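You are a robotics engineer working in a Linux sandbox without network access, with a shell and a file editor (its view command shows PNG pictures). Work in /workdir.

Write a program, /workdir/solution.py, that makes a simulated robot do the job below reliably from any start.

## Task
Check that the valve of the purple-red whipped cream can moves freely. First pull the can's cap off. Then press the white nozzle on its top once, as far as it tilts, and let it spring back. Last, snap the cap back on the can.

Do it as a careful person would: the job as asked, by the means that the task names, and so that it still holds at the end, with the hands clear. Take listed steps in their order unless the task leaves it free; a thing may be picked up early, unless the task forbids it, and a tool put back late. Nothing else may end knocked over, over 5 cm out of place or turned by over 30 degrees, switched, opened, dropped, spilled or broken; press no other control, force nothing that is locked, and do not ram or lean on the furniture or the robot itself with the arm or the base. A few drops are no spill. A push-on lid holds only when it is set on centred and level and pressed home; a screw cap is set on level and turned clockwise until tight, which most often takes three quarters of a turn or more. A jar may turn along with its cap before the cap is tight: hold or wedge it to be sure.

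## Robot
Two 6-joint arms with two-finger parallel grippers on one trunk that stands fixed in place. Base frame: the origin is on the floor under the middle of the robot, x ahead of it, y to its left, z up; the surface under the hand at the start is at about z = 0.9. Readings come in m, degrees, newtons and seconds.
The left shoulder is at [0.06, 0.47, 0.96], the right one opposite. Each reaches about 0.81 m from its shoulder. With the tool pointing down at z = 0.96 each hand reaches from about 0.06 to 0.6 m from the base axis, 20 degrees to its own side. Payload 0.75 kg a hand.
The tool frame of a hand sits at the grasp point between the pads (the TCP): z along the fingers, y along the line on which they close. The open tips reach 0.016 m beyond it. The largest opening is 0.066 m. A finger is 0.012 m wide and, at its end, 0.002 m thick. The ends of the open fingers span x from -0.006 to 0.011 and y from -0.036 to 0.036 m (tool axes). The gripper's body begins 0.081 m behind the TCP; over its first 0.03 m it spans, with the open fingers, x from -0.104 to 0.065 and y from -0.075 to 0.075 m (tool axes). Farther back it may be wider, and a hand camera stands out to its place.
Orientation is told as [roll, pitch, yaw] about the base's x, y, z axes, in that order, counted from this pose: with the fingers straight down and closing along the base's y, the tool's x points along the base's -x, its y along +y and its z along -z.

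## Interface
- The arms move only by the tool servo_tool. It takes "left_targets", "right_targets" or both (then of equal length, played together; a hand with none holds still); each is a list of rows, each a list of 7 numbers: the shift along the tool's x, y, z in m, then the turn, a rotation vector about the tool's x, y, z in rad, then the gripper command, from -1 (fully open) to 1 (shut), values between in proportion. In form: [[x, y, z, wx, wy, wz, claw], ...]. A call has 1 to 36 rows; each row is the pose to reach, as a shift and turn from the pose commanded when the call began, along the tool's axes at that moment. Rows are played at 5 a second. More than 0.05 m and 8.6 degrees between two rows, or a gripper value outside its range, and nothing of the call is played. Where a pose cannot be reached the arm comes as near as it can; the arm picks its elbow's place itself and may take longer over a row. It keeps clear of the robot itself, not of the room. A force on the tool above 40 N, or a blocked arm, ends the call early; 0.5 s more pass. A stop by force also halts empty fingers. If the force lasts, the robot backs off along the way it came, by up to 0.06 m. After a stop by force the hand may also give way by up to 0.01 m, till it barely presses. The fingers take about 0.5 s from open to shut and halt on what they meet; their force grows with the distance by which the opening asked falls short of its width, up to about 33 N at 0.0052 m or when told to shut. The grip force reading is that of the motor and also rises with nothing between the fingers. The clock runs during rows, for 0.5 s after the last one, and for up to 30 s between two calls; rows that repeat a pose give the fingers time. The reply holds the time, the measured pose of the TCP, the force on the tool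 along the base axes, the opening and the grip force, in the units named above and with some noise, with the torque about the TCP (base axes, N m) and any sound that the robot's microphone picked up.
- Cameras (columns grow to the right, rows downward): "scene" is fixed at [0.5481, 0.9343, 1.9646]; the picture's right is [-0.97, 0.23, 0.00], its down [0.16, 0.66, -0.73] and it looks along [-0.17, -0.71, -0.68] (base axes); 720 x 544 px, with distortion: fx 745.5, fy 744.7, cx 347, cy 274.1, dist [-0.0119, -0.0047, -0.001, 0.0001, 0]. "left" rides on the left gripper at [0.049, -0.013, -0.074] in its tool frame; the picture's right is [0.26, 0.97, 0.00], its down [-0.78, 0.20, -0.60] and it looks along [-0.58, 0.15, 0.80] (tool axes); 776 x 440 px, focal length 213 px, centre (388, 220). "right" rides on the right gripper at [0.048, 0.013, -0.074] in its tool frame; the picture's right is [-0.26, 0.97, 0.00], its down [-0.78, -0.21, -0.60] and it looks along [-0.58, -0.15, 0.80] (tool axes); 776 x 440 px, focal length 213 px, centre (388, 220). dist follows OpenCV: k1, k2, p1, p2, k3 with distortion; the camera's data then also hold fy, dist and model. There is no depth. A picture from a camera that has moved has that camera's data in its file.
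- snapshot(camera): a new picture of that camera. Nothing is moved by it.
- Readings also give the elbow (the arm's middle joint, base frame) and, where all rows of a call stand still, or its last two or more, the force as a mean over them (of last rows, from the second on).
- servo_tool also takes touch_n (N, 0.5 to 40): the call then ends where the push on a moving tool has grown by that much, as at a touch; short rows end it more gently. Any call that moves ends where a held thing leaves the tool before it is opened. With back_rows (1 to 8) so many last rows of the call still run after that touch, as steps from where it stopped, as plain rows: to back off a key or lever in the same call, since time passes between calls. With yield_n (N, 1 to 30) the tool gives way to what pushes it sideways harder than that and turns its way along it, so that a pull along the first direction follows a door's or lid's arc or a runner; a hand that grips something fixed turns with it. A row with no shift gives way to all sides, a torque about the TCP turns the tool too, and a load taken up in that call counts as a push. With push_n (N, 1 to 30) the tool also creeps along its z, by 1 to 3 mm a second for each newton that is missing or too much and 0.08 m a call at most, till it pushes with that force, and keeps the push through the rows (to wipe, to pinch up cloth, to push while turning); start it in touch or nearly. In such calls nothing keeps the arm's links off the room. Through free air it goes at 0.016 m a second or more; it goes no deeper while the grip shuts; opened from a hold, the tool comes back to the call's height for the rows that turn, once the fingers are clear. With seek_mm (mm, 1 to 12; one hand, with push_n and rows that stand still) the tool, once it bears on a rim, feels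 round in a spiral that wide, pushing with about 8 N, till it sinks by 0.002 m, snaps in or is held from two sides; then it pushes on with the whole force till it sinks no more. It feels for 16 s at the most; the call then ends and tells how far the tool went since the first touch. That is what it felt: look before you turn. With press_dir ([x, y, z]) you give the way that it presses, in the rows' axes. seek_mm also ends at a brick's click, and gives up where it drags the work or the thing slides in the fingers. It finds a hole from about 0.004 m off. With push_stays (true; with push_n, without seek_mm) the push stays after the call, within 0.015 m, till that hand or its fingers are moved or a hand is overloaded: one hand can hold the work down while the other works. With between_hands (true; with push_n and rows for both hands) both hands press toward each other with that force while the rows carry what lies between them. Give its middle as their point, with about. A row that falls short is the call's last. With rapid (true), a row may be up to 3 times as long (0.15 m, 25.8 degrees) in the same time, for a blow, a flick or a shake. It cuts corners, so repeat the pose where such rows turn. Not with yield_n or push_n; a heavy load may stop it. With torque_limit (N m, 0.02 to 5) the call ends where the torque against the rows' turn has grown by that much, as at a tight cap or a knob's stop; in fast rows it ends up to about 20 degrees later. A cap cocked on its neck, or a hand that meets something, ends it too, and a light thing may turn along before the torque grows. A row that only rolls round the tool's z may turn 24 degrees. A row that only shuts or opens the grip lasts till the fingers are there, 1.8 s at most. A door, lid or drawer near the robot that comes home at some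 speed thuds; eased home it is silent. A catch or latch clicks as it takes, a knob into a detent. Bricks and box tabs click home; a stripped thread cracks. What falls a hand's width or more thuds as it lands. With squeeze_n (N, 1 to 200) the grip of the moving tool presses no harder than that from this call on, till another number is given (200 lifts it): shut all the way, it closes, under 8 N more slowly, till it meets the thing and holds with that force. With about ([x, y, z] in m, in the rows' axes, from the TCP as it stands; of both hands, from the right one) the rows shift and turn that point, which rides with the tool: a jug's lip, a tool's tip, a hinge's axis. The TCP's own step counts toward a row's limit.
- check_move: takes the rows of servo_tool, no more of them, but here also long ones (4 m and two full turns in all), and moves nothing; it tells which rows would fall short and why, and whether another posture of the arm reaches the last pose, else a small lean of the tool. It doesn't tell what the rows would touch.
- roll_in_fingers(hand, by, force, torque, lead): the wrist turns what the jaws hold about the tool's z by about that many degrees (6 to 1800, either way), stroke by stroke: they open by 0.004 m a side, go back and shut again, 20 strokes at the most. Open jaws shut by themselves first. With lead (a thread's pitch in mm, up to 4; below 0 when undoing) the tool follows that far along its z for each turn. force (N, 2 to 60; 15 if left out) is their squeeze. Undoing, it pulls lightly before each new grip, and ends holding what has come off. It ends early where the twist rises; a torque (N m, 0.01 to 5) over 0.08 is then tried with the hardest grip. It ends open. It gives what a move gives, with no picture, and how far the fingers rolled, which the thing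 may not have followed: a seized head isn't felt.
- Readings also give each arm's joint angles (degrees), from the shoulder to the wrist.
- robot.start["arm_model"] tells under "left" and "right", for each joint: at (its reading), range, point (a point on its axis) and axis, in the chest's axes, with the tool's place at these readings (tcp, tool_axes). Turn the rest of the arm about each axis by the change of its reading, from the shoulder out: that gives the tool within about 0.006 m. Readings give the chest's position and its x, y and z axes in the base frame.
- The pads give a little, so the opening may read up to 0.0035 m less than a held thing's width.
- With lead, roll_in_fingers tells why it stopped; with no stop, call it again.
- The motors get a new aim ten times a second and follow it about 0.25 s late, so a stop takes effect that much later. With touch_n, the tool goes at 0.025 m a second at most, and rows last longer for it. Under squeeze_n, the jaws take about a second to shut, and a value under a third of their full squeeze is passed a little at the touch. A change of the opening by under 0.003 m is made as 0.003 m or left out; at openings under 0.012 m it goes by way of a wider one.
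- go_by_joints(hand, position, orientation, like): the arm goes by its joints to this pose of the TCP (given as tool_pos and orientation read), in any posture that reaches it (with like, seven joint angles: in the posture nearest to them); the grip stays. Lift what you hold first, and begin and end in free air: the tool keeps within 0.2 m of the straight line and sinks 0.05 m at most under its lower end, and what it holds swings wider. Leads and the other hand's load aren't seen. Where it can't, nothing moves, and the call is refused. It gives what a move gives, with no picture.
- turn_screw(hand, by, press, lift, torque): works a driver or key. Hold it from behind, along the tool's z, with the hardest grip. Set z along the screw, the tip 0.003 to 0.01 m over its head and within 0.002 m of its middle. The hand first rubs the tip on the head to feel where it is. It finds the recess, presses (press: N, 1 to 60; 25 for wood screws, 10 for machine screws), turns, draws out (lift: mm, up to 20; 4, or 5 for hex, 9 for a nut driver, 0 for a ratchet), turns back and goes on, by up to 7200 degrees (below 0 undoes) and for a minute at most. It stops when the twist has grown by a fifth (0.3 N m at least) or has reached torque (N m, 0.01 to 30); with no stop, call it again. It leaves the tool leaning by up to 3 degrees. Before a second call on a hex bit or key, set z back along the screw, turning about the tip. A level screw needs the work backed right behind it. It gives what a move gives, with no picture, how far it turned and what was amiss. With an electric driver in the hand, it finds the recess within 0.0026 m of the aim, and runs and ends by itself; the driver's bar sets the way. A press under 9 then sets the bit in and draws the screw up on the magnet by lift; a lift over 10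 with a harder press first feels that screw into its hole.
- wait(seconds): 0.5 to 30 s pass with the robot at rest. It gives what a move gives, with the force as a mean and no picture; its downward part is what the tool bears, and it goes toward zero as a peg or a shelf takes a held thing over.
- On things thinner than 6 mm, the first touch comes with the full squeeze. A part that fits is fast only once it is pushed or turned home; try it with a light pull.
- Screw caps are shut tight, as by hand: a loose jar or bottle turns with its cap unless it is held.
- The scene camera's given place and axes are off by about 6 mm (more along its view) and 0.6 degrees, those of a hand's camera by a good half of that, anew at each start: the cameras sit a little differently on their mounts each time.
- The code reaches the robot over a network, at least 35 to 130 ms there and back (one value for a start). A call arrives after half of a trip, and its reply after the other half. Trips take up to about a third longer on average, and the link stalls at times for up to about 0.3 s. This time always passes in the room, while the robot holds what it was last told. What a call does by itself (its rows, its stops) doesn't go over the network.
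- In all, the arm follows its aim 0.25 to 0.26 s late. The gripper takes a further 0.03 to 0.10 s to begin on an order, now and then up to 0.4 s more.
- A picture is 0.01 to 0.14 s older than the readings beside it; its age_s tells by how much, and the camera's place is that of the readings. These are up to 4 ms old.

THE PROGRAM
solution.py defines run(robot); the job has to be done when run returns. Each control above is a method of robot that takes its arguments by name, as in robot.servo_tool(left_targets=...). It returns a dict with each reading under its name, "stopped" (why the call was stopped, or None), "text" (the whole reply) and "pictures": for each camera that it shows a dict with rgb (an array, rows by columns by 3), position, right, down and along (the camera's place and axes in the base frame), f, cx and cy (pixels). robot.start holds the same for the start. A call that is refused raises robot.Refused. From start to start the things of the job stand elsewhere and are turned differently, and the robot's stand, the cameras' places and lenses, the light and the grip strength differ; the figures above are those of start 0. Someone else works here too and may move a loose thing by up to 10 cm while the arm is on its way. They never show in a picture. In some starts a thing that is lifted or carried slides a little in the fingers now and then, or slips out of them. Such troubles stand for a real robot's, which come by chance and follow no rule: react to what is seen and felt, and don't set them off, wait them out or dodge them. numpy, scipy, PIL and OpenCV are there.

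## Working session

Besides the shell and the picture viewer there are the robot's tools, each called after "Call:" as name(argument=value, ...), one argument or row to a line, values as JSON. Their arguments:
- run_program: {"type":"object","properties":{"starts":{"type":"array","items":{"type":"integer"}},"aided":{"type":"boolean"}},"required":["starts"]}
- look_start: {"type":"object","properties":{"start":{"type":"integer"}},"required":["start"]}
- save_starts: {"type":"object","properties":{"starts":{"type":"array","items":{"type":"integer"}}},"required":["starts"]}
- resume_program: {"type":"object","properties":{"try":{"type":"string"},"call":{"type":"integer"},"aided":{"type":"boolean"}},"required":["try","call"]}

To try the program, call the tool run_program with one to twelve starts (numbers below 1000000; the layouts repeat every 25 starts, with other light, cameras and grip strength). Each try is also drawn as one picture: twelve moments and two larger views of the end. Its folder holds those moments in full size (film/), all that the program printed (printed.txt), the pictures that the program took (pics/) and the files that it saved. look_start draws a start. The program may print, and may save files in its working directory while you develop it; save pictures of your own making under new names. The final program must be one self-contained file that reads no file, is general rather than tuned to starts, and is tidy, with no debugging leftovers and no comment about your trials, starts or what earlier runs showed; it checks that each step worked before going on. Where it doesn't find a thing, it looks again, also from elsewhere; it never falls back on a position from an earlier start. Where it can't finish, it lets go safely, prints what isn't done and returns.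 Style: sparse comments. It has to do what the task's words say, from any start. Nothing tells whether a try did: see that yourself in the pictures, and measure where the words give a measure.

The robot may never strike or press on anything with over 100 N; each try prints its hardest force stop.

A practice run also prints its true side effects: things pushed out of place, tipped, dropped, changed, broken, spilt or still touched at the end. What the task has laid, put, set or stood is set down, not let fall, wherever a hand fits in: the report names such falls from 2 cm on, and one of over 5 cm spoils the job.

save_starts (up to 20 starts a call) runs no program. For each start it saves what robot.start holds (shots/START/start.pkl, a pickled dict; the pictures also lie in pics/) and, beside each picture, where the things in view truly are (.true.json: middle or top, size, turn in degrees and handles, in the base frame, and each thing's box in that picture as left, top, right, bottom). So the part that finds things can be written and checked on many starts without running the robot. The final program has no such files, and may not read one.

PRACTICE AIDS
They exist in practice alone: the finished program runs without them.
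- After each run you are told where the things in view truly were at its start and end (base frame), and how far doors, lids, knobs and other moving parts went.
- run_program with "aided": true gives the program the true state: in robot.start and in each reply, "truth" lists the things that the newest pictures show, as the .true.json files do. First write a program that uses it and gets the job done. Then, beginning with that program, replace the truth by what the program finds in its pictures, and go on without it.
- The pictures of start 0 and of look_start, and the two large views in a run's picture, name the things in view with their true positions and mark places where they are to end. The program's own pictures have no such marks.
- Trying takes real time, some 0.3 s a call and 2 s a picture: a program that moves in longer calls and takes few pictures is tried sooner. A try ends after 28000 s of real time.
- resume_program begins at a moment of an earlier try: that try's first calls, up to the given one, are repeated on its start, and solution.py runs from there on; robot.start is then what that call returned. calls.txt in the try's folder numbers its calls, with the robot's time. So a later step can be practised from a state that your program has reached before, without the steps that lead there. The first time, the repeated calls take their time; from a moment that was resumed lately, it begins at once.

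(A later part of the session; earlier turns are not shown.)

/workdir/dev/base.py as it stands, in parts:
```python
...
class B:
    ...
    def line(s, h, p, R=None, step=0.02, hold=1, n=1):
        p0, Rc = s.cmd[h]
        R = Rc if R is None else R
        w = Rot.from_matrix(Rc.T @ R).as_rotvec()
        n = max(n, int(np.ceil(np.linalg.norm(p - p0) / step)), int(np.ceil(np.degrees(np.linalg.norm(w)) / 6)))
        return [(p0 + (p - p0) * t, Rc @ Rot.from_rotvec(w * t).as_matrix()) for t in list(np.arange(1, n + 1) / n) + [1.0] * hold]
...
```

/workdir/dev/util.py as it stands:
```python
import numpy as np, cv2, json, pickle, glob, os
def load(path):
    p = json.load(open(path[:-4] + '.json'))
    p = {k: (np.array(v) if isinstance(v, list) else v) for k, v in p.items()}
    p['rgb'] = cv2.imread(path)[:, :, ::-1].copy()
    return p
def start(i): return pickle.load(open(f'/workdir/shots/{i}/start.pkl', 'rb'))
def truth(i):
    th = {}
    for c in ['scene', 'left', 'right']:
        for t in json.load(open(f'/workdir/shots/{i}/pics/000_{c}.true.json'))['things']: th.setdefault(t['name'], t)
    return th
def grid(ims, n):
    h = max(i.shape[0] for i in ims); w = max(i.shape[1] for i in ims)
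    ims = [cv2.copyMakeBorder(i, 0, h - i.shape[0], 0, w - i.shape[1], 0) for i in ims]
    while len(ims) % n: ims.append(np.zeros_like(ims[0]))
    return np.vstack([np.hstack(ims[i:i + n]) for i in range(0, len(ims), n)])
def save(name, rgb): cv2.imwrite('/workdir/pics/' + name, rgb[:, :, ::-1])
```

View /workdir/pics/mask.png

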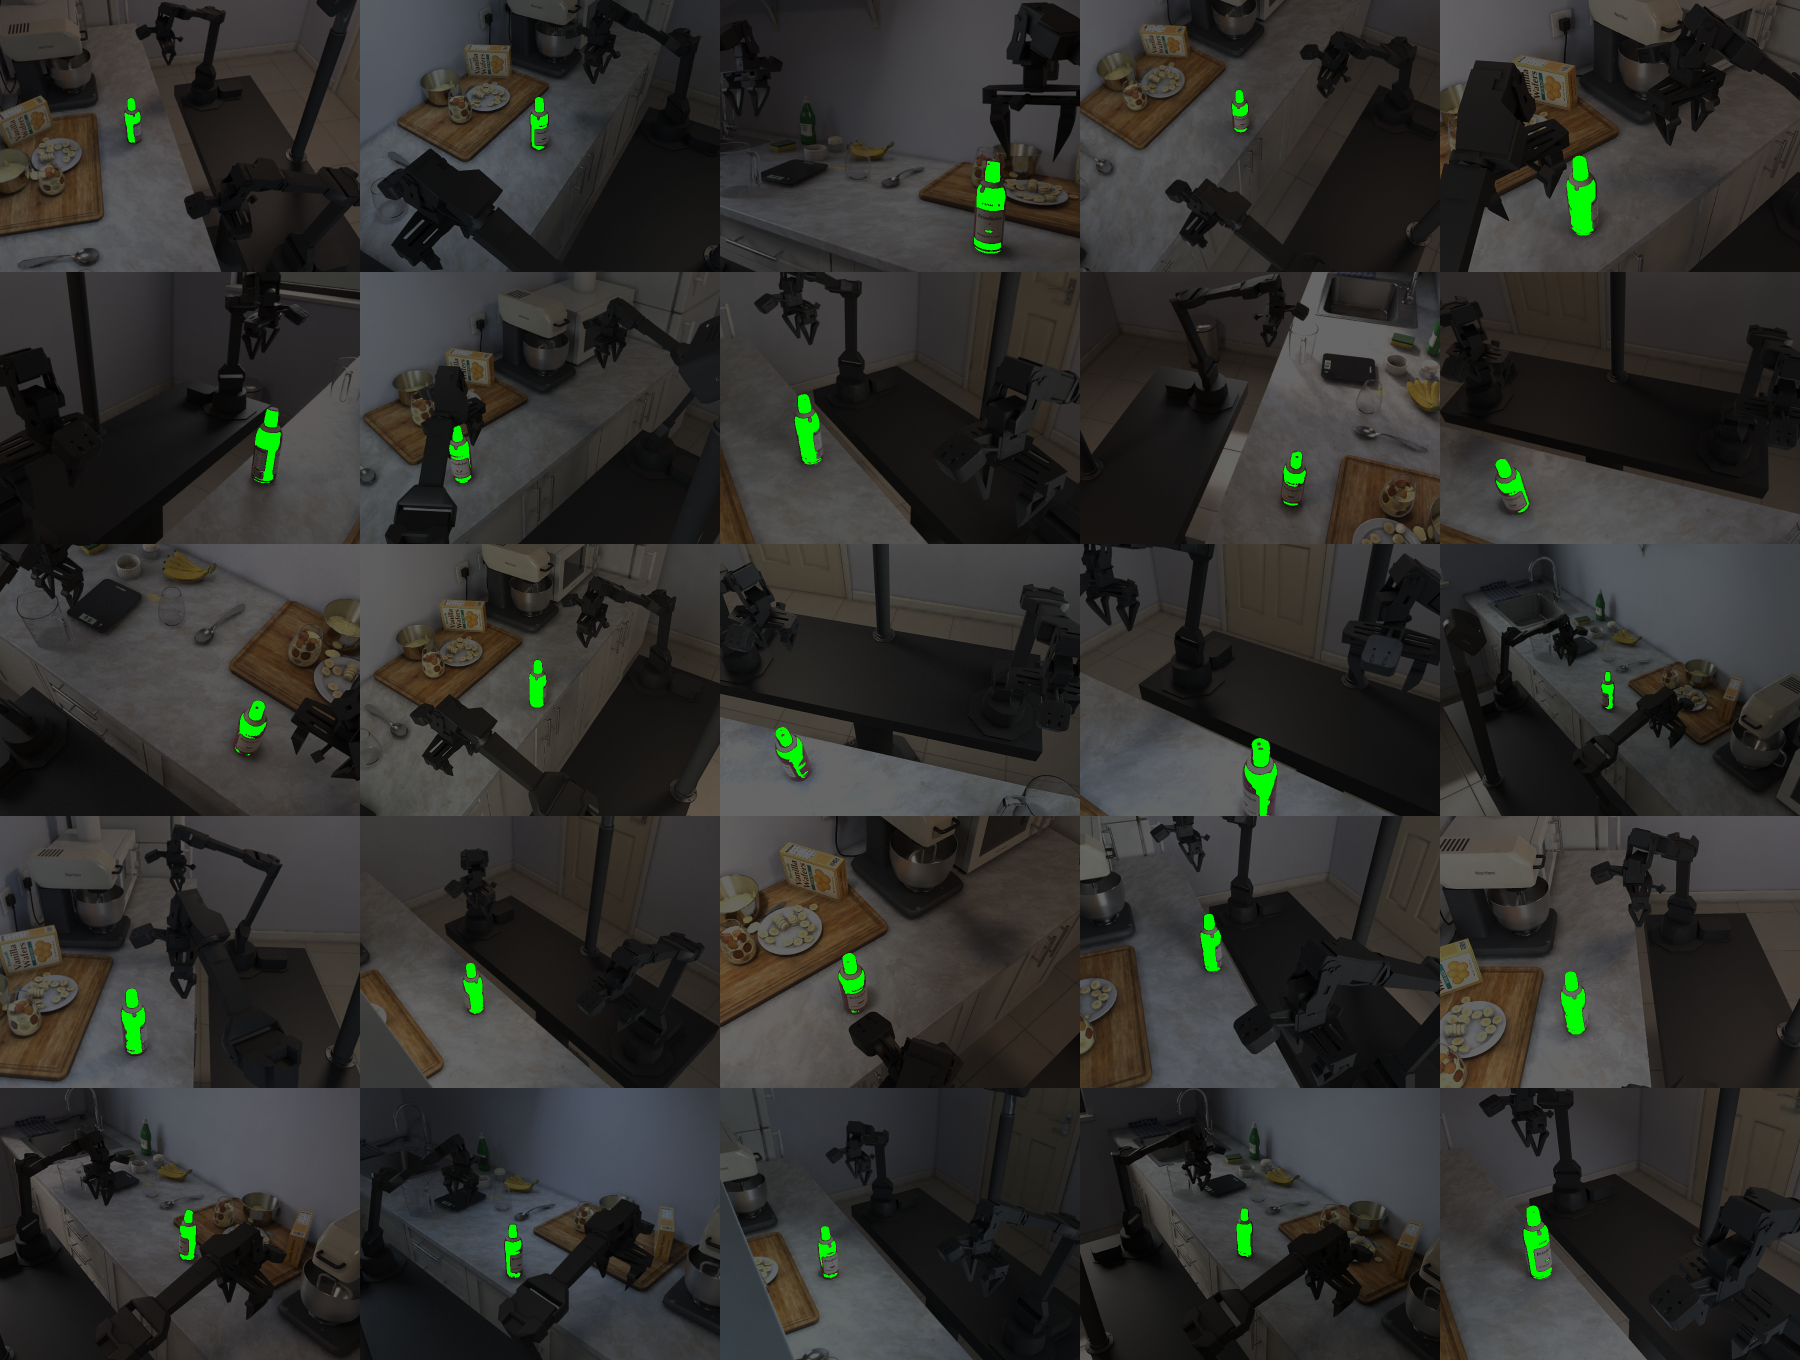

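```bash
cd /workdir; cat > dev/vis.py <<'EOF'
import numpy as np, cv2
from scipy.spatial.transform import Rotation as Rot
from scipy.ndimage import map_coordinates
UP = np.array([0.0, 0.0, 1.0])
BODY = np.array([(33, 4), (33, 130), (32.6, 138), (31.5, 145), (29.5, 152), (26.5, 158)]) / 1000
CAP = np.array([(17.7, 0), (15.2, 33), (14.2, 36), (12, 37.7), (6, 38.7), (0.5, 39)]) / 1000
SEAT = 0.168
def unit(v): return v / np.linalg.norm(v, axis=-1, keepdims=True)
class View:
    def __init__(s, pic):
        s.pos = np.array(pic['position'], float)
        u, _, v = np.linalg.svd(np.array([pic['right'], pic['down'], pic['along']], float))
        s.R = u @ v
        s.f = np.array([pic['f'], pic.get('fy', pic['f'])]); s.c = np.array([pic['cx'], pic['cy']])
        s.k = np.array(pic.get('dist', np.zeros(5)), float)
        s.rgb = np.asarray(pic['rgb']).astype(np.float32)
        r, g, b = cv2.split(cv2.GaussianBlur(s.rgb, (0, 0), 0.8))
        hue = (b - g) / (np.abs(r - g) + 6)
        s.red = np.clip(((r - g) / (r + g + 12) - 0.12) / 0.16, 0, 1) * np.clip((hue + 0.16) / 0.16, 0, 1) * (hue < 0.9)
    def project(s, P):
        q = (P - s.pos) @ s.R.T
        xy = q[..., :2] / np.maximum(q[..., 2:], 1e-3)
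        if s.k.any():
            xy = np.clip(xy, -1.5, 1.5)
            x, y = xy[..., 0], xy[..., 1]; rr = x * x + y * y; k1, k2, p1, p2, k3 = s.k
            g = 1 + rr * (k1 + rr * (k2 + rr * k3))
            xy = np.stack([x * g + 2 * p1 * x * y + p2 * (rr + 2 * x * x), y * g + p1 * (rr + 2 * y * y) + 2 * p2 * x * y], -1)
        return xy * s.f + s.c
    def ray(s, uv):
        xy = (np.asarray(uv, float) - s.c) / s.f
        return unit(np.concatenate([xy, np.ones_like(xy[..., :1])], -1) @ s.R)
    def sample(s, img, uv):
        at = [uv[..., 1] - 0.5, uv[..., 0] - 0.5]
        if img.ndim == 2: return map_coordinates(img, at, order=1, mode='nearest')
        return np.stack([map_coordinates(img[..., i], at, order=1, mode='nearest') for i in range(3)], -1)
    def inside(s, uv, m=4):
        return (uv > m).all(-1) & (uv < np.array(s.red.shape[::-1]) - m).all(-1)
def resample(profile, step):
    out = []
    for a, b in zip(profile[:-1], profile[1:]):
        n = max(1, int(round(np.linalg.norm(b - a) / step))); t = unit(b - a)
        out += [[*(a + (b - a) * (i + 0.5) / n), t[1], -t[0]] for i in range(n)]
    return np.array(out)
def frame(eye, foot, axis):
    h = (eye - foot) @ axis; e1 = eye - foot - h * axis; d = np.linalg.norm(e1)
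    return d, h, e1 / d, np.cross(axis, e1 / d)
def outline(eye, foot, axis, profile, step):
    d, h, e1, e2 = frame(eye, foot, axis)
    r, z, nr, nz = resample(profile, step).T
    c = (nr * r + nz * (z - h)) / (nr * d)
    ok = np.abs(c) < 1
    r, z, nr, nz, phi = [np.tile(a[ok], 2) for a in (r, z, nr, nz)] + [np.r_[np.arccos(c[ok]), -np.arccos(c[ok])]]
    out = np.outer(np.cos(phi), e1) + np.outer(np.sin(phi), e2)
    P = foot + out * r[:, None] + np.outer(z, axis); N = out * nr[:, None] + np.outer(nz, axis)
    return P, np.cross(N, P - eye), N
def hoop(eye, foot, axis, r, z, sign, span, n):
    d, h, e1, e2 = frame(eye, foot, axis)
    phi = np.radians(np.linspace(-span, span, n))
    out = np.outer(np.cos(phi), e1) + np.outer(np.sin(phi), e2)
    return foot + out * r + z * axis, np.cross(axis, out), np.tile(sign * axis, (n, 1))
def crown(eye, foot, axis, profile, n):
    d, h, e1, e2 = frame(eye, foot, axis)
    pr = resample(profile, 0.0005)
    phi = np.linspace(0, 2 * np.pi, 90, endpoint=False)
    out = np.outer(np.cos(phi), e1) + np.outer(np.sin(phi), e2)
    P = (foot + out[:, None] * pr[:, 0, None] + np.outer(pr[:, 1], axis)).reshape(-1, 3)
    w = unit(foot + axis * profile[-1, 1] - eye); up = np.cross(w, e2) * np.sign(np.cross(w, e2) @ axis)
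    ang = np.radians(np.linspace(-65, 65, n))
    N = np.outer(np.cos(ang), up) + np.outer(np.sin(ang), e2)
    P = P[np.argmax(((P - eye) @ N.T) / ((P - eye) @ w)[:, None], 0)]
    return P, np.cross(N, w), N
def body_marks(eye, foot, axis):
    return [outline(eye, foot, axis, BODY[:2], 0.004), outline(eye, foot, axis, BODY[1:], 0.0015), hoop(eye, foot, axis, *BODY[0], -1, 60, 20), hoop(eye, foot, axis, *BODY[-1], 1, 60, 30)]
def cap_marks(eye, foot, axis):
    return [outline(eye, foot, axis, CAP[:2], 0.0015), crown(eye, foot, axis, CAP[1:], 14), hoop(eye, foot, axis, *CAP[0], -1, 60, 20)]
def can_marks(eye, foot, axis):
    return body_marks(eye, foot, axis) + cap_marks(eye, foot + SEAT * axis, axis)
def find_edges(v, marks, reach):
    P, T, N = (np.vstack(a) for a in zip(*marks))
    uv = v.project(P); t = unit(v.project(P + 1e-4 * unit(T)) - uv)
    n = t[:, ::-1] * [1, -1]
    n *= np.sign(((v.project(P + 1e-4 * N) - uv) * n).sum(1))[:, None]
    s = np.arange(-reach - 2, reach + 2.1, 0.5)
    red = v.sample(v.red, uv[:, None] + n[:, None] * s[:, None])
    drop = np.minimum(red[:, :-8], red[:, 1:-7]) - np.maximum(red[:, 8:], red[:, 7:-1])
    steep = red[:, 3:-5] - red[:, 5:-3]
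    k = np.argmax((drop + steep) * (1 - 0.4 * (s[4:-4] / reach) ** 2), 1)
    off = s[4:-4][k]; ok = drop[np.arange(len(k)), k] > 0.45
    s = np.arange(-3, 3.1, 0.25)
    col = v.sample(v.rgb, uv[:, None] + n[:, None] * (off[:, None] + s)[..., None])
    a, b = col[:, :3].mean(1), col[:, -3:].mean(1)
    mix = np.clip(((col - b[:, None]) * (a - b)[:, None]).sum(2) / (((a - b) ** 2).sum(1)[:, None] + 1), 0, 1)
    off = off + mix.sum(1) * 0.25 - 3.125
    ok &= v.inside(uv + n * off[:, None])
    return P, uv, n, off, ok, b
def fit(v, marks, foot, axis, reaches=(16, 10, 6, 4, 3, 3), lean=0.1, shift=0.05, pivot=0.15):
    foot0, axis0 = foot, axis
    for reach in reaches:
        P, uv, n, off, ok, outer = find_edges(v, marks(v.pos, foot, axis), reach)
        mid = foot + axis * pivot
        e1 = frame(v.pos, foot, axis)[2]; e2 = np.cross(axis, e1)
        moves = [np.tile(e, (len(P), 1)) for e in np.eye(3)] + [np.cross(e, P - mid) for e in (e1, e2)]
        J = np.stack([((v.project(P + 1e-5 * m) - uv) * n).sum(1) / 1e-5 for m in moves], 1)
        back = np.r_[foot0 + axis0 * pivot - mid, np.cross(axis, axis0) @ np.c_[e1, e2]]
        prior = np.diag(1 / np.array([shift] * 3 + [lean] * 2) ** 2)
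        x = np.zeros(5)
        for width in np.geomspace(reach, max(reach / 5, 0.5), 6):
            w = ok / (1 + ((off - J @ x) / width) ** 2) ** 2
            H = J.T @ (J * w[:, None]) + prior
            x = np.linalg.solve(H, J.T @ (w * off) + prior @ back)
        axis = unit(axis + np.cross(x[3] * e1 + x[4] * e2, axis)); foot = mid + x[:3] - axis * pivot
    good = ok & (np.abs(off - J @ x) < 1.0)
    return foot, axis, good.sum() / max(1, v.inside(uv).sum()), np.sqrt(np.diag(np.linalg.inv(H)))
EOF
cat >> dev/util.py <<'EOF'
def overlay(v, marks, z=3, pad=25, reach=3):
    from vis import find_edges
    P, uv, n, off, ok, _ = find_edges(v, marks, reach)
    lo = np.maximum(uv.min(0) - pad, 0).astype(int); hi = np.minimum(uv.max(0) + pad, v.red.shape[::-1]).astype(int)
    im = cv2.resize(v.rgb[lo[1]:hi[1], lo[0]:hi[0]].astype(np.uint8), None, fx=z, fy=z, interpolation=cv2.INTER_CUBIC)
    for p, nn, o, k in zip(uv, n, off, ok):
        cv2.circle(im, tuple(((p - lo) * z).astype(int)), 1, (0, 255, 0) if k else (0, 120, 255), -1)
        if k: cv2.line(im, tuple(((p - lo) * z).astype(int)), tuple(((p + nn * o - lo) * z).astype(int)), (255, 255, 0), 1)
    return im
EOF
cat > dev/t2.py <<'EOF'
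from util import *; from vis import *
np.set_printoptions(precision=4,suppress=True)
ims=[]
for f in ['005_left','006_right','007_scene']:
    v=View(load('/workdir/runs/003_start13/pics/'+f+'.png'))
    foot,axis,q,sd=fit(v,can_marks,np.array([0.42,-0.001,0.9]),UP,reaches=(30,24,16,10,6,4,3,3))
    print(f,foot,foot+axis*0.15,axis,q,sd)
    ims.append(overlay(v,can_marks(v.pos,foot,axis),4))
save('o.png',grid(ims,3))
EOF
cd dev; python3 t2.py
```

```text
005_left [ 0.4363 -0.0219  0.9091] [ 0.4166 -0.0195  1.0577] [-0.1315  0.0162  0.9912] 0.5652173913043478 [0.0007 0.0009 0.0003 0.0025 0.0077]
006_right [0.4429 0.0158 0.8789] [0.4313 0.0037 1.0279] [-0.0768 -0.0809  0.9938] 0.5538461538461539 [0.0008 0.0009 0.0007 0.0033 0.0211]
007_scene [ 0.3764 -0.0338  0.8974] [ 0.4135 -0.0136  1.0413] [0.2475 0.1348 0.9595] 0.5130434782608696 [0.0031 0.0018 0.0053 0.0035 0.0427]
```

View /workdir/pics/o.png

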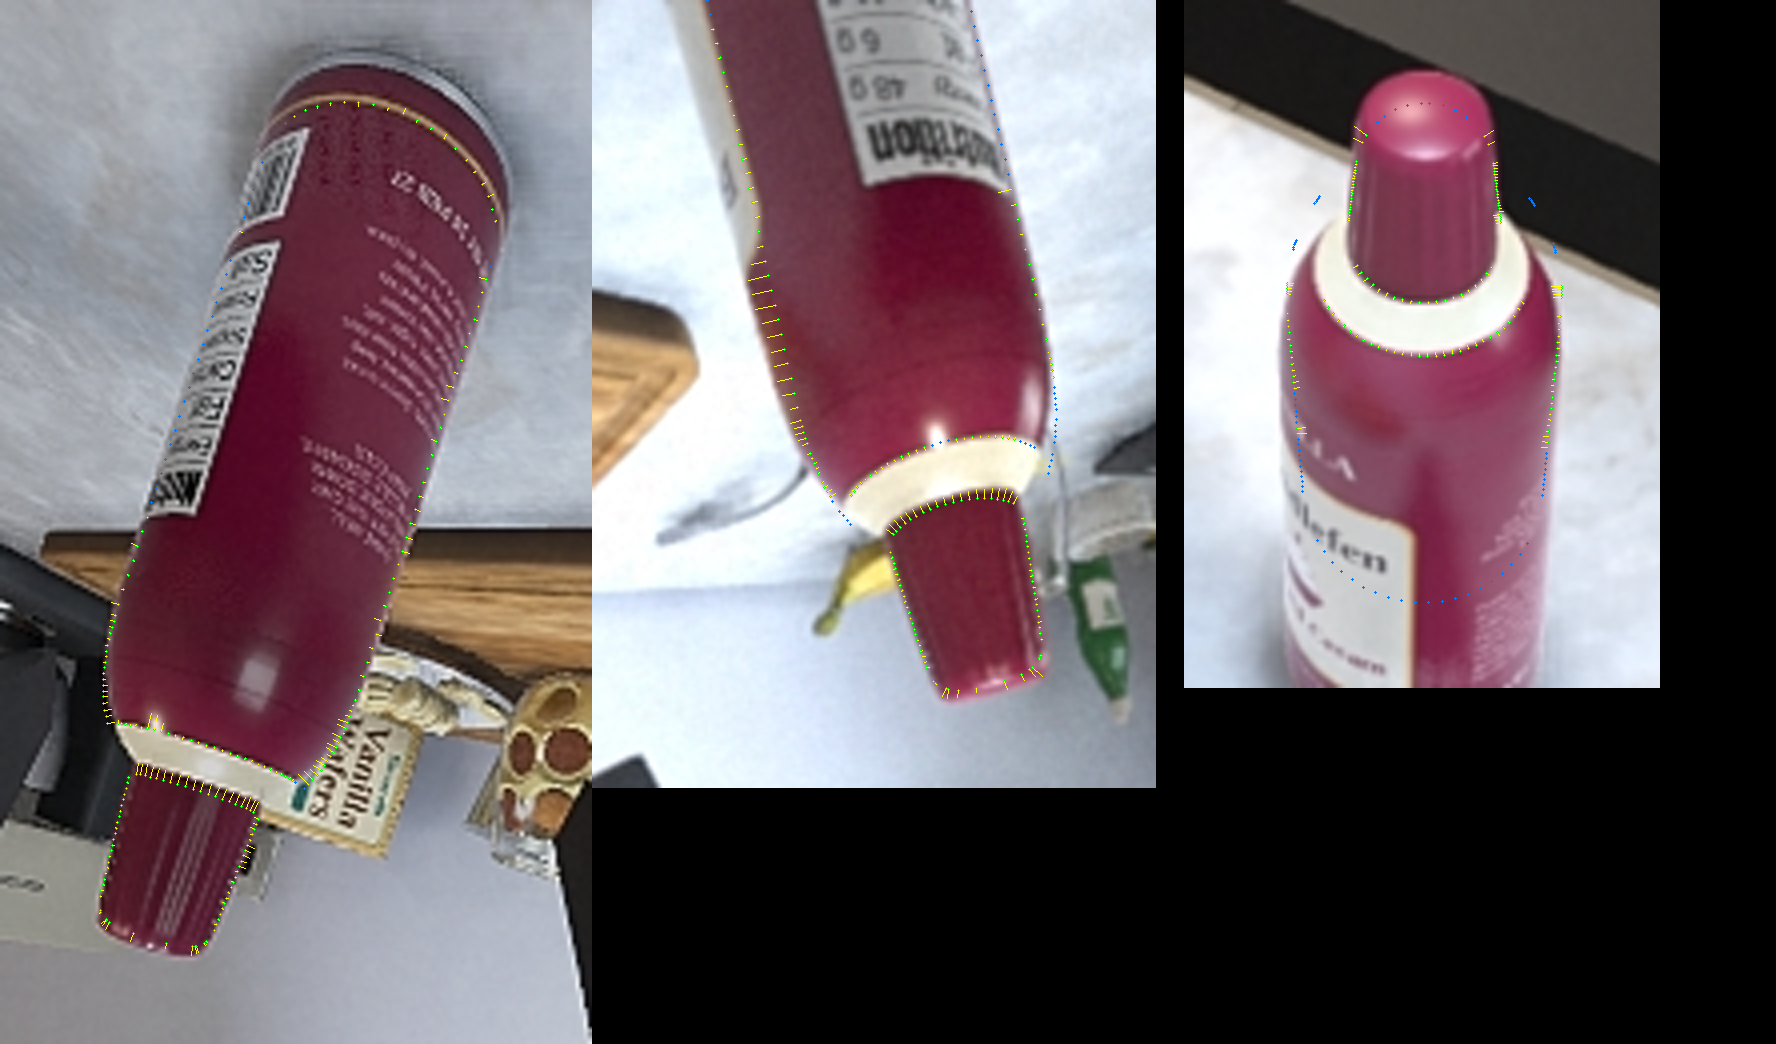

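```bash
cd /workdir/dev; cat > t3.py <<'EOF'
from util import *; from vis import *
import vis
np.set_printoptions(precision=4,suppress=True)
# rectified side views of the can, resampled in the plane through its axis
ims=[]
for i in [2,4,5,7,24,18,21]:
    v=View(start(i)['pictures']['scene']); c=np.array(truth(i)['whipped cream can']['centre']); c[2]=0.9
    foot,axis,q,sd=fit(v,can_marks,c,UP,reaches=(20,16,10,6,4,3,3),lean=0.003,shift=0.004)
    print(i,(foot-c)*1000,axis,q)
    ims.append(overlay(v,can_marks(v.pos,foot,axis),5,pad=8))
save('o.png',grid(ims,7))
EOF
python3 t3.py
```

```text
2 [ 8.7751 12.2536 -6.1605] [-0.002  -0.0007  1.    ] 0.4391304347826087
4 [5.7208 0.7713 1.3905] [ 0.0013 -0.0009  1.    ] 0.6173913043478261
5 [-17.5437   9.1997   4.0831] [ 0.0017 -0.0016  1.    ] 0.5347826086956522
7 [-3.6557 -7.0605  0.7053] [ 0.0029 -0.      1.    ] 0.6478260869565218
24 [-0.4287 -0.4663 -1.5586] [ 0.0005 -0.0008  1.    ] 0.5782608695652174
18 [ 4.7639 -6.6653  3.6314] [0.0015 0.0003 1.    ] 0.691304347826087
21 [-4.0871 17.0709  9.7991] [-0.0016  0.0008  1.    ] 0.5956521739130435
```

View /workdir/pics/o.png

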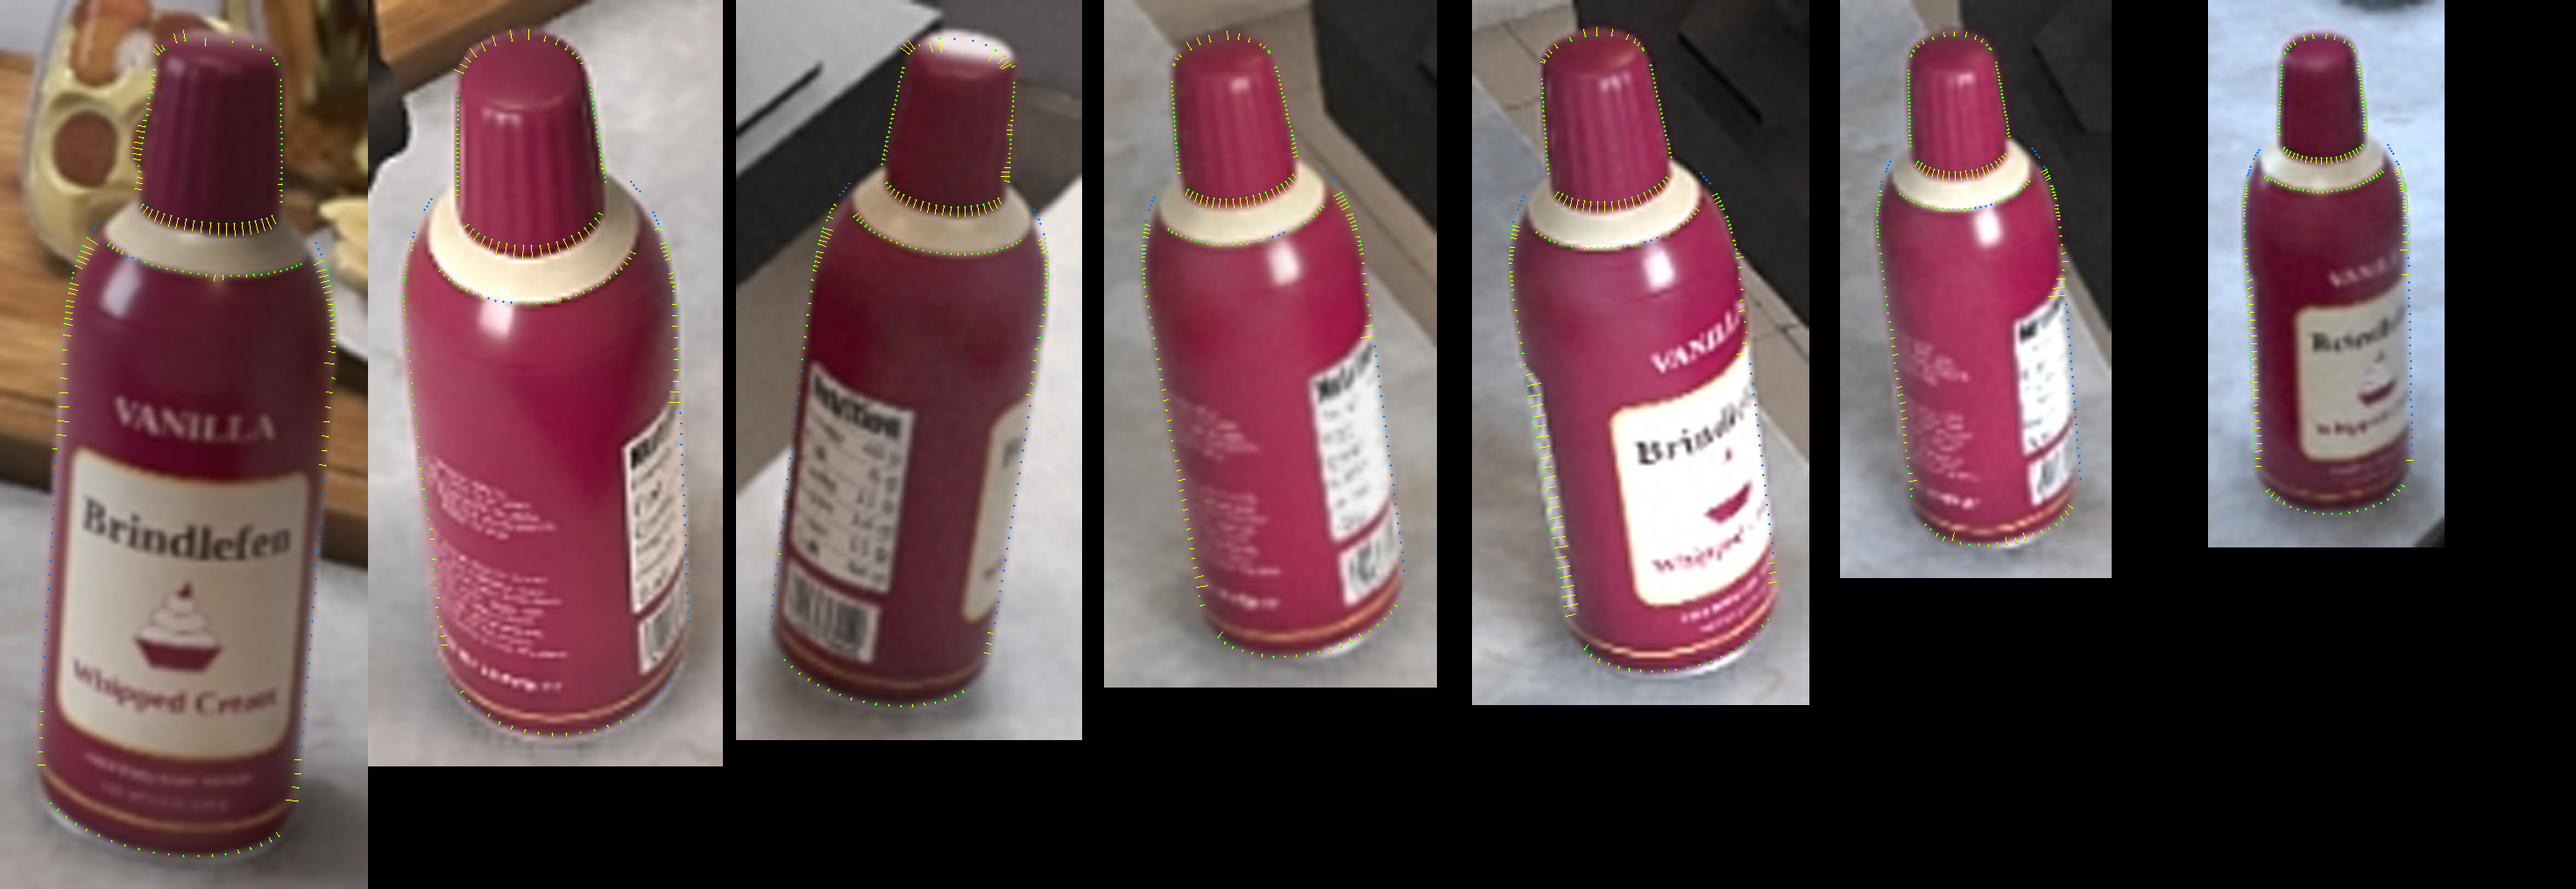

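```bash
cd /workdir/dev; python3 - <<'EOF'
s=open('vis.py').read()
a=s.index('def resample'); b=s.index('def find_edges')
s=s[:a]+'''def resample(profile, n):
    t = (np.arange(n) + 0.5) / n * (len(profile) - 1); i = t.astype(int)
    d = profile[i + 1] - profile[i]
    return np.c_[profile[i] + d * (t - i)[:, None], unit(d)[:, ::-1] * [1, -1]]
def frame(eye, foot, axis):
    h = (eye - foot) @ axis; e1 = eye - foot - h * axis; d = np.linalg.norm(e1)
    return d, h, e1 / d, np.cross(axis, e1 / d)
def outline(eye, foot, axis, profile, n):
    d, h, e1, e2 = frame(eye, foot, axis)
    r, z, nr, nz = np.tile(resample(profile, n), (2, 1)).T
    phi = np.arccos(np.clip((nr * r + nz * (z - h)) / (nr * d), -1, 1)) * np.repeat([1, -1], n)
    out = np.outer(np.cos(phi), e1) + np.outer(np.sin(phi), e2)
    P = foot + out * r[:, None] + np.outer(z, axis); N = out * nr[:, None] + np.outer(nz, axis)
    return P, np.cross(N, P - eye), N
def hoop(eye, foot, axis, r, z, sign, span, n):
    d, h, e1, e2 = frame(eye, foot, axis)
    phi = np.radians(np.linspace(-span, span, n))
    out = np.outer(np.cos(phi), e1) + np.outer(np.sin(phi), e2)
    return foot + out * r + z * axis, np.cross(axis, out), np.tile(sign * axis, (n, 1))
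def crown(eye, foot, axis, profile, n):
    d, h, e1, e2 = frame(eye, foot, axis)
    w = unit(foot + axis * profile[-1, 1] - eye); up = np.cross(e2, w)
    ang = np.radians(np.linspace(-60, 60, n))
    N = np.outer(np.cos(ang), up) + np.outer(np.sin(ang), e2)
    pr = resample(profile, 24)
    for _ in range(2):
        out = unit(N - np.outer(N @ axis, axis) - 1e-6 * e1)
        P = foot + out[:, None] * pr[:, 0, None] + np.outer(pr[:, 1], axis)
        P = P[np.arange(n), np.argmax(((P - eye) * N[:, None]).sum(2) / ((P - eye) @ w), 1)]
        ray = unit(P - eye); N = unit(N - ray * (N * ray).sum(1)[:, None])
    return P, np.cross(N, ray), N
def body_marks(eye, foot, axis):
    return [outline(eye, foot, axis, BODY[:2], 30), outline(eye, foot, axis, BODY[1:], 20), hoop(eye, foot, axis, *BODY[0], -1, 60, 20), hoop(eye, foot, axis, *BODY[-1], 1, 60, 30)]
def cap_marks(eye, foot, axis):
    return [outline(eye, foot, axis, CAP[:2], 20), crown(eye, foot, axis, CAP[1:], 14), hoop(eye, foot, axis, *CAP[0], -1, 60, 20)]
def can_marks(eye, foot, axis):
    return body_marks(eye, foot, axis) + cap_marks(eye, foot + SEAT * axis, axis)
'''+s[b:]
s=s.replace("CAP = np.array([(17.7, 0), (15.2, 33), (14.2, 36), (12, 37.7), (6, 38.7), (0.5, 39)])","CAP = np.array([(17.7, 0), (15.2, 36), (14.4, 39), (12, 40.7), (6, 41.7), (0.5, 42)])").replace("SEAT = 0.168","SEAT = 0.165")
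s=s.replace("(33, 4), (33, 130), (32.6, 138), (31.5, 145), (29.5, 152), (26.5, 158)","(32.5, 4), (32.5, 130), (32.1, 138), (30.8, 145), (28.5, 152), (25.5, 157)")
open('vis.py','w').write(s)
EOF
cat > cal.py <<'EOF'
from util import *; from vis import *
import vis
np.set_printoptions(precision=2,suppress=True,linewidth=200)
def getp(): return np.r_[vis.BODY.ravel(), vis.CAP.ravel(), vis.SEAT]
def setp(p):
    n=vis.BODY.size; vis.BODY[:]=p[:n].reshape(-1,2); vis.CAP[:]=p[n:-1].reshape(-1,2); vis.SEAT=p[-1]
def calibrate(items, free, iters=6, sig=0.002):
    # items: [view, foot0, axis0, lean, shift, marks, foot, axis]
    p0=getp()
    for it in range(iters):
        p=getp(); A=np.eye(len(free))/sig**2; bb=A@(p0-p)[free]; qs=[]
        for item in items:
            v,f0,a0,lean,shift,marks,foot,axis=item
            P,uv,n,off,ok,_=find_edges(v,marks(v.pos,foot,axis),3)
            def res(f,a): return ((v.project(np.vstack([m[0] for m in marks(v.pos,f,a)]))-uv)*n).sum(1)
            mid=foot+axis*0.15
            J=[res(foot+1e-5*e,axis)/1e-5 for e in np.eye(3)]
            for e in np.eye(3)[:2]:
                a=unit(axis+1e-4*e); J.append(res(mid-a*0.15,a)/1e-4)
            for k in free:
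                q=p.copy(); q[k]+=1e-5; setp(q); J.append(res(foot,axis)/1e-5); setp(p)
            J=np.array(J).T
            w=ok/(1+(off/(1.5 if it<2 else 0.7))**2)**2
            H=J.T@(J*w[:,None]); g=J.T@(w*off)
            pr=np.diag(1/np.array([shift]*3+[lean]*2)**2)*4
            H[:5,:5]+=pr; g[:5]+=pr@np.r_[f0+a0*0.15-mid,(a0-axis)[:2]]
            Hi=np.linalg.inv(H[:5,:5])
            A+=H[5:,5:]-H[5:,:5]@Hi@H[:5,5:]; bb+=g[5:]-H[5:,:5]@Hi@g[:5]
            item.append((Hi,H[:5,5:],g[:5])); qs.append((ok&(abs(off)<1)).sum()/v.inside(uv).sum())
        d=np.linalg.solve(A,bb); p[free]+=d; setp(p)
        for item in items:
            Hi,Hc,g=item.pop(); x=Hi@(g-Hc@d); mid=item[6]+item[7]*0.15+x[:3]
            item[7]=unit(item[7]+np.r_[x[3:],0]); item[6]=mid-item[7]*0.15
        print(it,np.mean(qs))
    print('BODY',(vis.BODY*1000).round(2).tolist(),'\nCAP',(vis.CAP*1000).round(2).tolist(),vis.SEAT)
    print(np.sqrt(np.diag(np.linalg.inv(A)))*1000)
def scene_items():
    items=[]
    for i in range(25):
        v=View(start(i)['pictures']['scene']); c=np.array(truth(i)['whipped cream can']['centre']); c[2]=0.9
        foot,axis,q,sd=fit(v,can_marks,c,UP,reaches=(24,20,16,10,6,4,3,3),lean=0.003,shift=0.004)
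        items.append([v,c,UP,0.01,0.008,can_marks,foot,axis])
    return items
if __name__=='__main__':
    items=scene_items()
    for f in ['005_left','006_right']:
        v=View(load('/workdir/runs/003_start13/pics/'+f+'.png')); c=np.array([0.42,-0.001,0.9])
        foot,axis,q,sd=fit(v,can_marks,c,UP,reaches=(30,24,16,10,6,4,3,3),lean=0.02)
        items.append([v,c,UP,0.1,0.05,can_marks,foot,axis])
    calibrate(items,[0,1,2,4,6,8,10,11,12,14,16,17,18,19,21,24])
    print(np.array([i[6]-i[1] for i in items])*1000)
    print([i[7]*57.3 for i in items[-2:]])
    save('o.png',grid([overlay(i[0],can_marks(i[0].pos,i[6],i[7]),4,pad=8) for i in [items[k] for k in (2,4,7,25,26)]],5))
EOF
python3 cal.py
```

```text
0 0.6872560014343903
1 0.7303213958691367
2 0.7375587513588366
3 0.7365504776789943
4 0.7363205749288443
5 0.7363205749288443
BODY [[30.28, 2.83], [31.82, 130.0], [31.36, 138.0], [29.92, 145.0], [27.4, 152.0], [24.38, 156.41]] 
CAP [[16.99, 0.0], [15.03, 36.0], [14.28, 40.25], [12.97, 42.03], [6.0, 41.8], [0.5, 42.0]] 0.16430881914650047
[0.17 0.77 0.1  0.16 0.24 0.55 0.17 0.69 0.08 0.09 0.54 1.01 0.56 0.53 1.98 0.67]
[[ -2.45  -4.77   5.71]
 [ -7.77   1.06  -5.16]
 [  4.14  11.04  -3.81]
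 [-14.42  -9.49  -3.15]
 [  0.65   6.08   8.  ]
 [-14.93   3.29   8.09]
 [  8.47  14.87  -5.39]
 [ -0.9   -1.58   4.29]
 [ -5.61   3.87  -2.84]
 [  9.74   9.29  -6.13]
 [ -0.55  -2.93  -7.26]
 [ -3.12   3.62  -2.89]
 [ -5.63  -3.26   1.49]
 [  6.93  -5.14   1.08]
 [ -6.61  -5.04 -13.32]
 [ -9.     8.9   -4.59]
 [  8.54  -2.68  -3.97]
 [  9.73  10.12   5.3 ]
 [  6.83  -2.41   6.49]
 [-13.14  -3.36   2.66]
 [-11.3    0.6   -9.66]
 [ -6.43  14.5   12.05]
 [ -1.93   4.61   2.52]
 [  5.71  -5.7   -6.19]
 [  0.79   4.79   1.87]
 [ 13.33 -17.07   9.59]
 [  9.27   1.13 -20.16]]
[array([-6.82, -0.08, 56.89]), array([-1.25, -0.89, 57.28])]
```

View /workdir/pics/o.png

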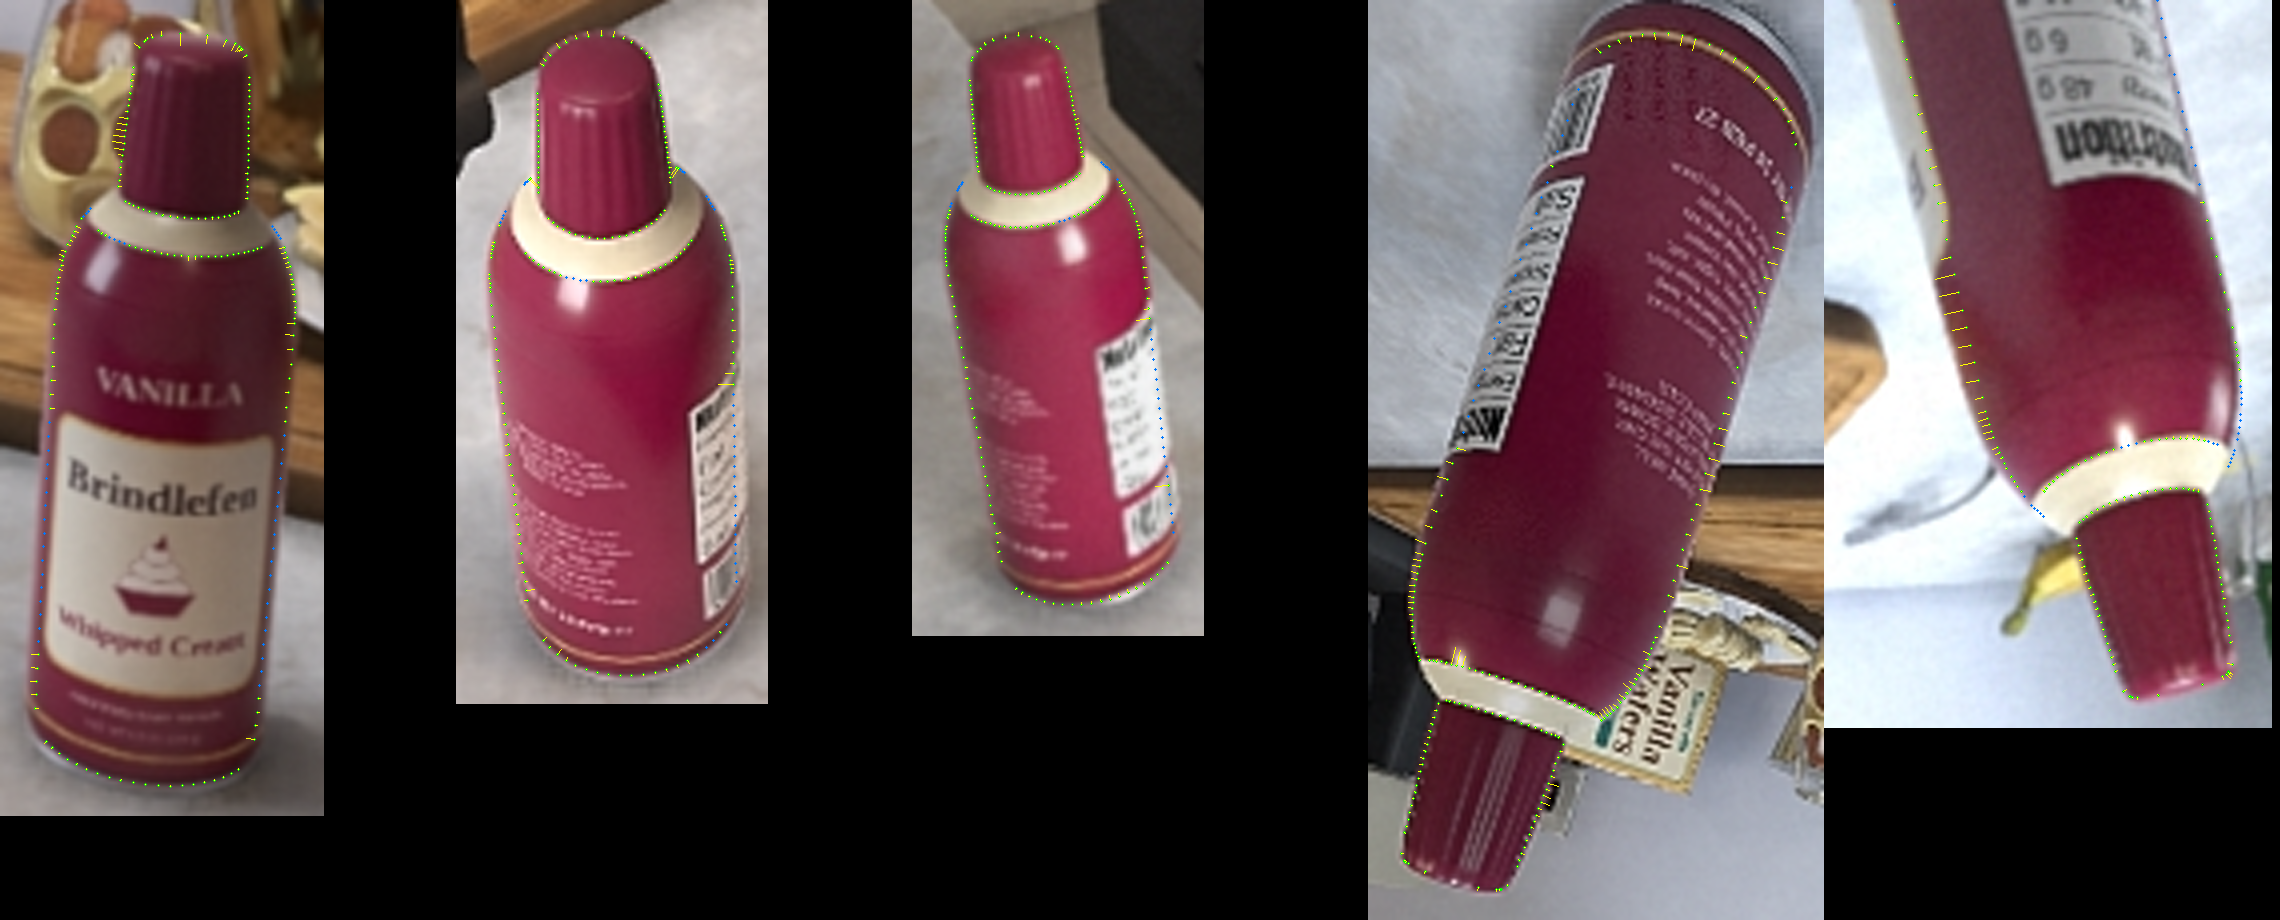

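```bash
cd /workdir/dev; python3 - <<'EOF'
s=open('vis.py').read()
a=s.index('def find_edges'); b=s.index('def fit(')
s=s[:a]+'''def find_edges(v, marks, reach):
    P, T, N = (np.vstack(a) for a in zip(*marks))
    uv = v.project(P); t = unit(v.project(P + 1e-4 * unit(T)) - uv)
    n = t[:, ::-1] * [1, -1]
    n *= np.sign(((v.project(P + 1e-4 * N) - uv) * n).sum(1))[:, None]
    s = np.arange(-reach - 3, reach + 3.1, 0.5)
    line = uv[:, None] + n[:, None] * s[:, None]
    col = sum(v.sample(v.rgb, line + a * t[:, None]) for a in (-1, 0, 1)) / 3
    red = v.sample(v.red, line)
    step = np.linalg.norm(col[:, 7:-5] + col[:, 8:-4] - col[:, 5:-7] - col[:, 4:-8], axis=2) / 2
    drop = np.maximum(red[:, :-12], red[:, 3:-9]) - np.maximum(red[:, 12:], red[:, 10:-2])
    s = s[6:-6]
    score = np.sqrt(step) * np.clip(drop + (0.35 if reach < 5 else 0.05), 0, 0.8) * (1 - 0.4 * (s / reach) ** 2)
    k = np.clip(np.argmax(score, 1), 1, len(s) - 2); i = np.arange(len(k))
    for _ in range(3):
        k = np.clip(k + np.argmax(np.c_[step[i, k - 1], step[i, k], step[i, k + 1]], 1) - 1, 1, len(s) - 2)
    a, b, c = step[i, k - 1], step[i, k], step[i, k + 1]
    off = s[k] + 0.25 * np.clip((c - a) / np.maximum(2 * b - a - c, 1e-3), -1, 1)
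    ok = (score.max(1) > 1.0) & (b > 10) & (b >= a) & (b >= c) & v.inside(uv + n * off[:, None])
    return P, uv, n, off, ok, None
'''+s[b:]
import re
s=re.sub(r"BODY = .*","BODY = np.array([(32.5, 4), (32.5, 130), (32.0, 138), (30.5, 145), (27.9, 152), (24.8, 156.5)]) / 1000",s)
s=re.sub(r"CAP = .*","CAP = np.array([(17.4, 0), (15.2, 36), (14.4, 40.2), (12.9, 42), (6, 42.3), (0.5, 42.5)]) / 1000",s)
s=s.replace("SEAT = 0.165","SEAT = 0.1645")
open('vis.py','w').write(s)
s=open('cal.py').read()
s=s.replace("foot,axis,q,sd=fit(v,can_marks,c,UP,reaches=(30,24,16,10,6,4,3,3),lean=0.02)","foot,axis,q,sd=fit(v,can_marks,c,UP,reaches=(30,24,16,10,6,4,3,3),lean=0.02)\n        if f=='005_left': foot,axis,q,sd=fit(v,can_marks,foot+axis*0.15-UP*0.15,UP,reaches=(6,4,3,3),lean=0.02)")
s=s.replace("[0,1,2,4,6,8,10,11,12,14,16,17,18,19,21,24]","[0,1,2,4,6,8,10,11,12,14,16,18,21,24]")
open('cal.py','w').write(s)
EOF
python3 cal.py | grep -v '^ \[\|^\[\['
```

```text
0 0.8985395701490471
1 0.9179017743037625
2 0.915995054909188
3 0.9098010816161766
4 0.9090819288609298
5 0.9087674512180208
BODY [[31.99, 4.69], [32.45, 130.0], [31.51, 138.0], [30.07, 145.0], [27.03, 152.0], [24.38, 156.44]] 
CAP [[17.16, 0.0], [15.06, 36.0], [14.09, 40.2], [12.76, 42.0], [6.0, 42.4], [0.5, 42.5]] 0.16452031503470213
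[0.1  0.67 0.08 0.15 0.21 0.36 0.12 0.61 0.08 0.09 0.16 0.22 1.91 0.6 ]
[array([-5.67, -1.57, 57.  ]), array([ 0.79,  3.95, 57.16])]
```

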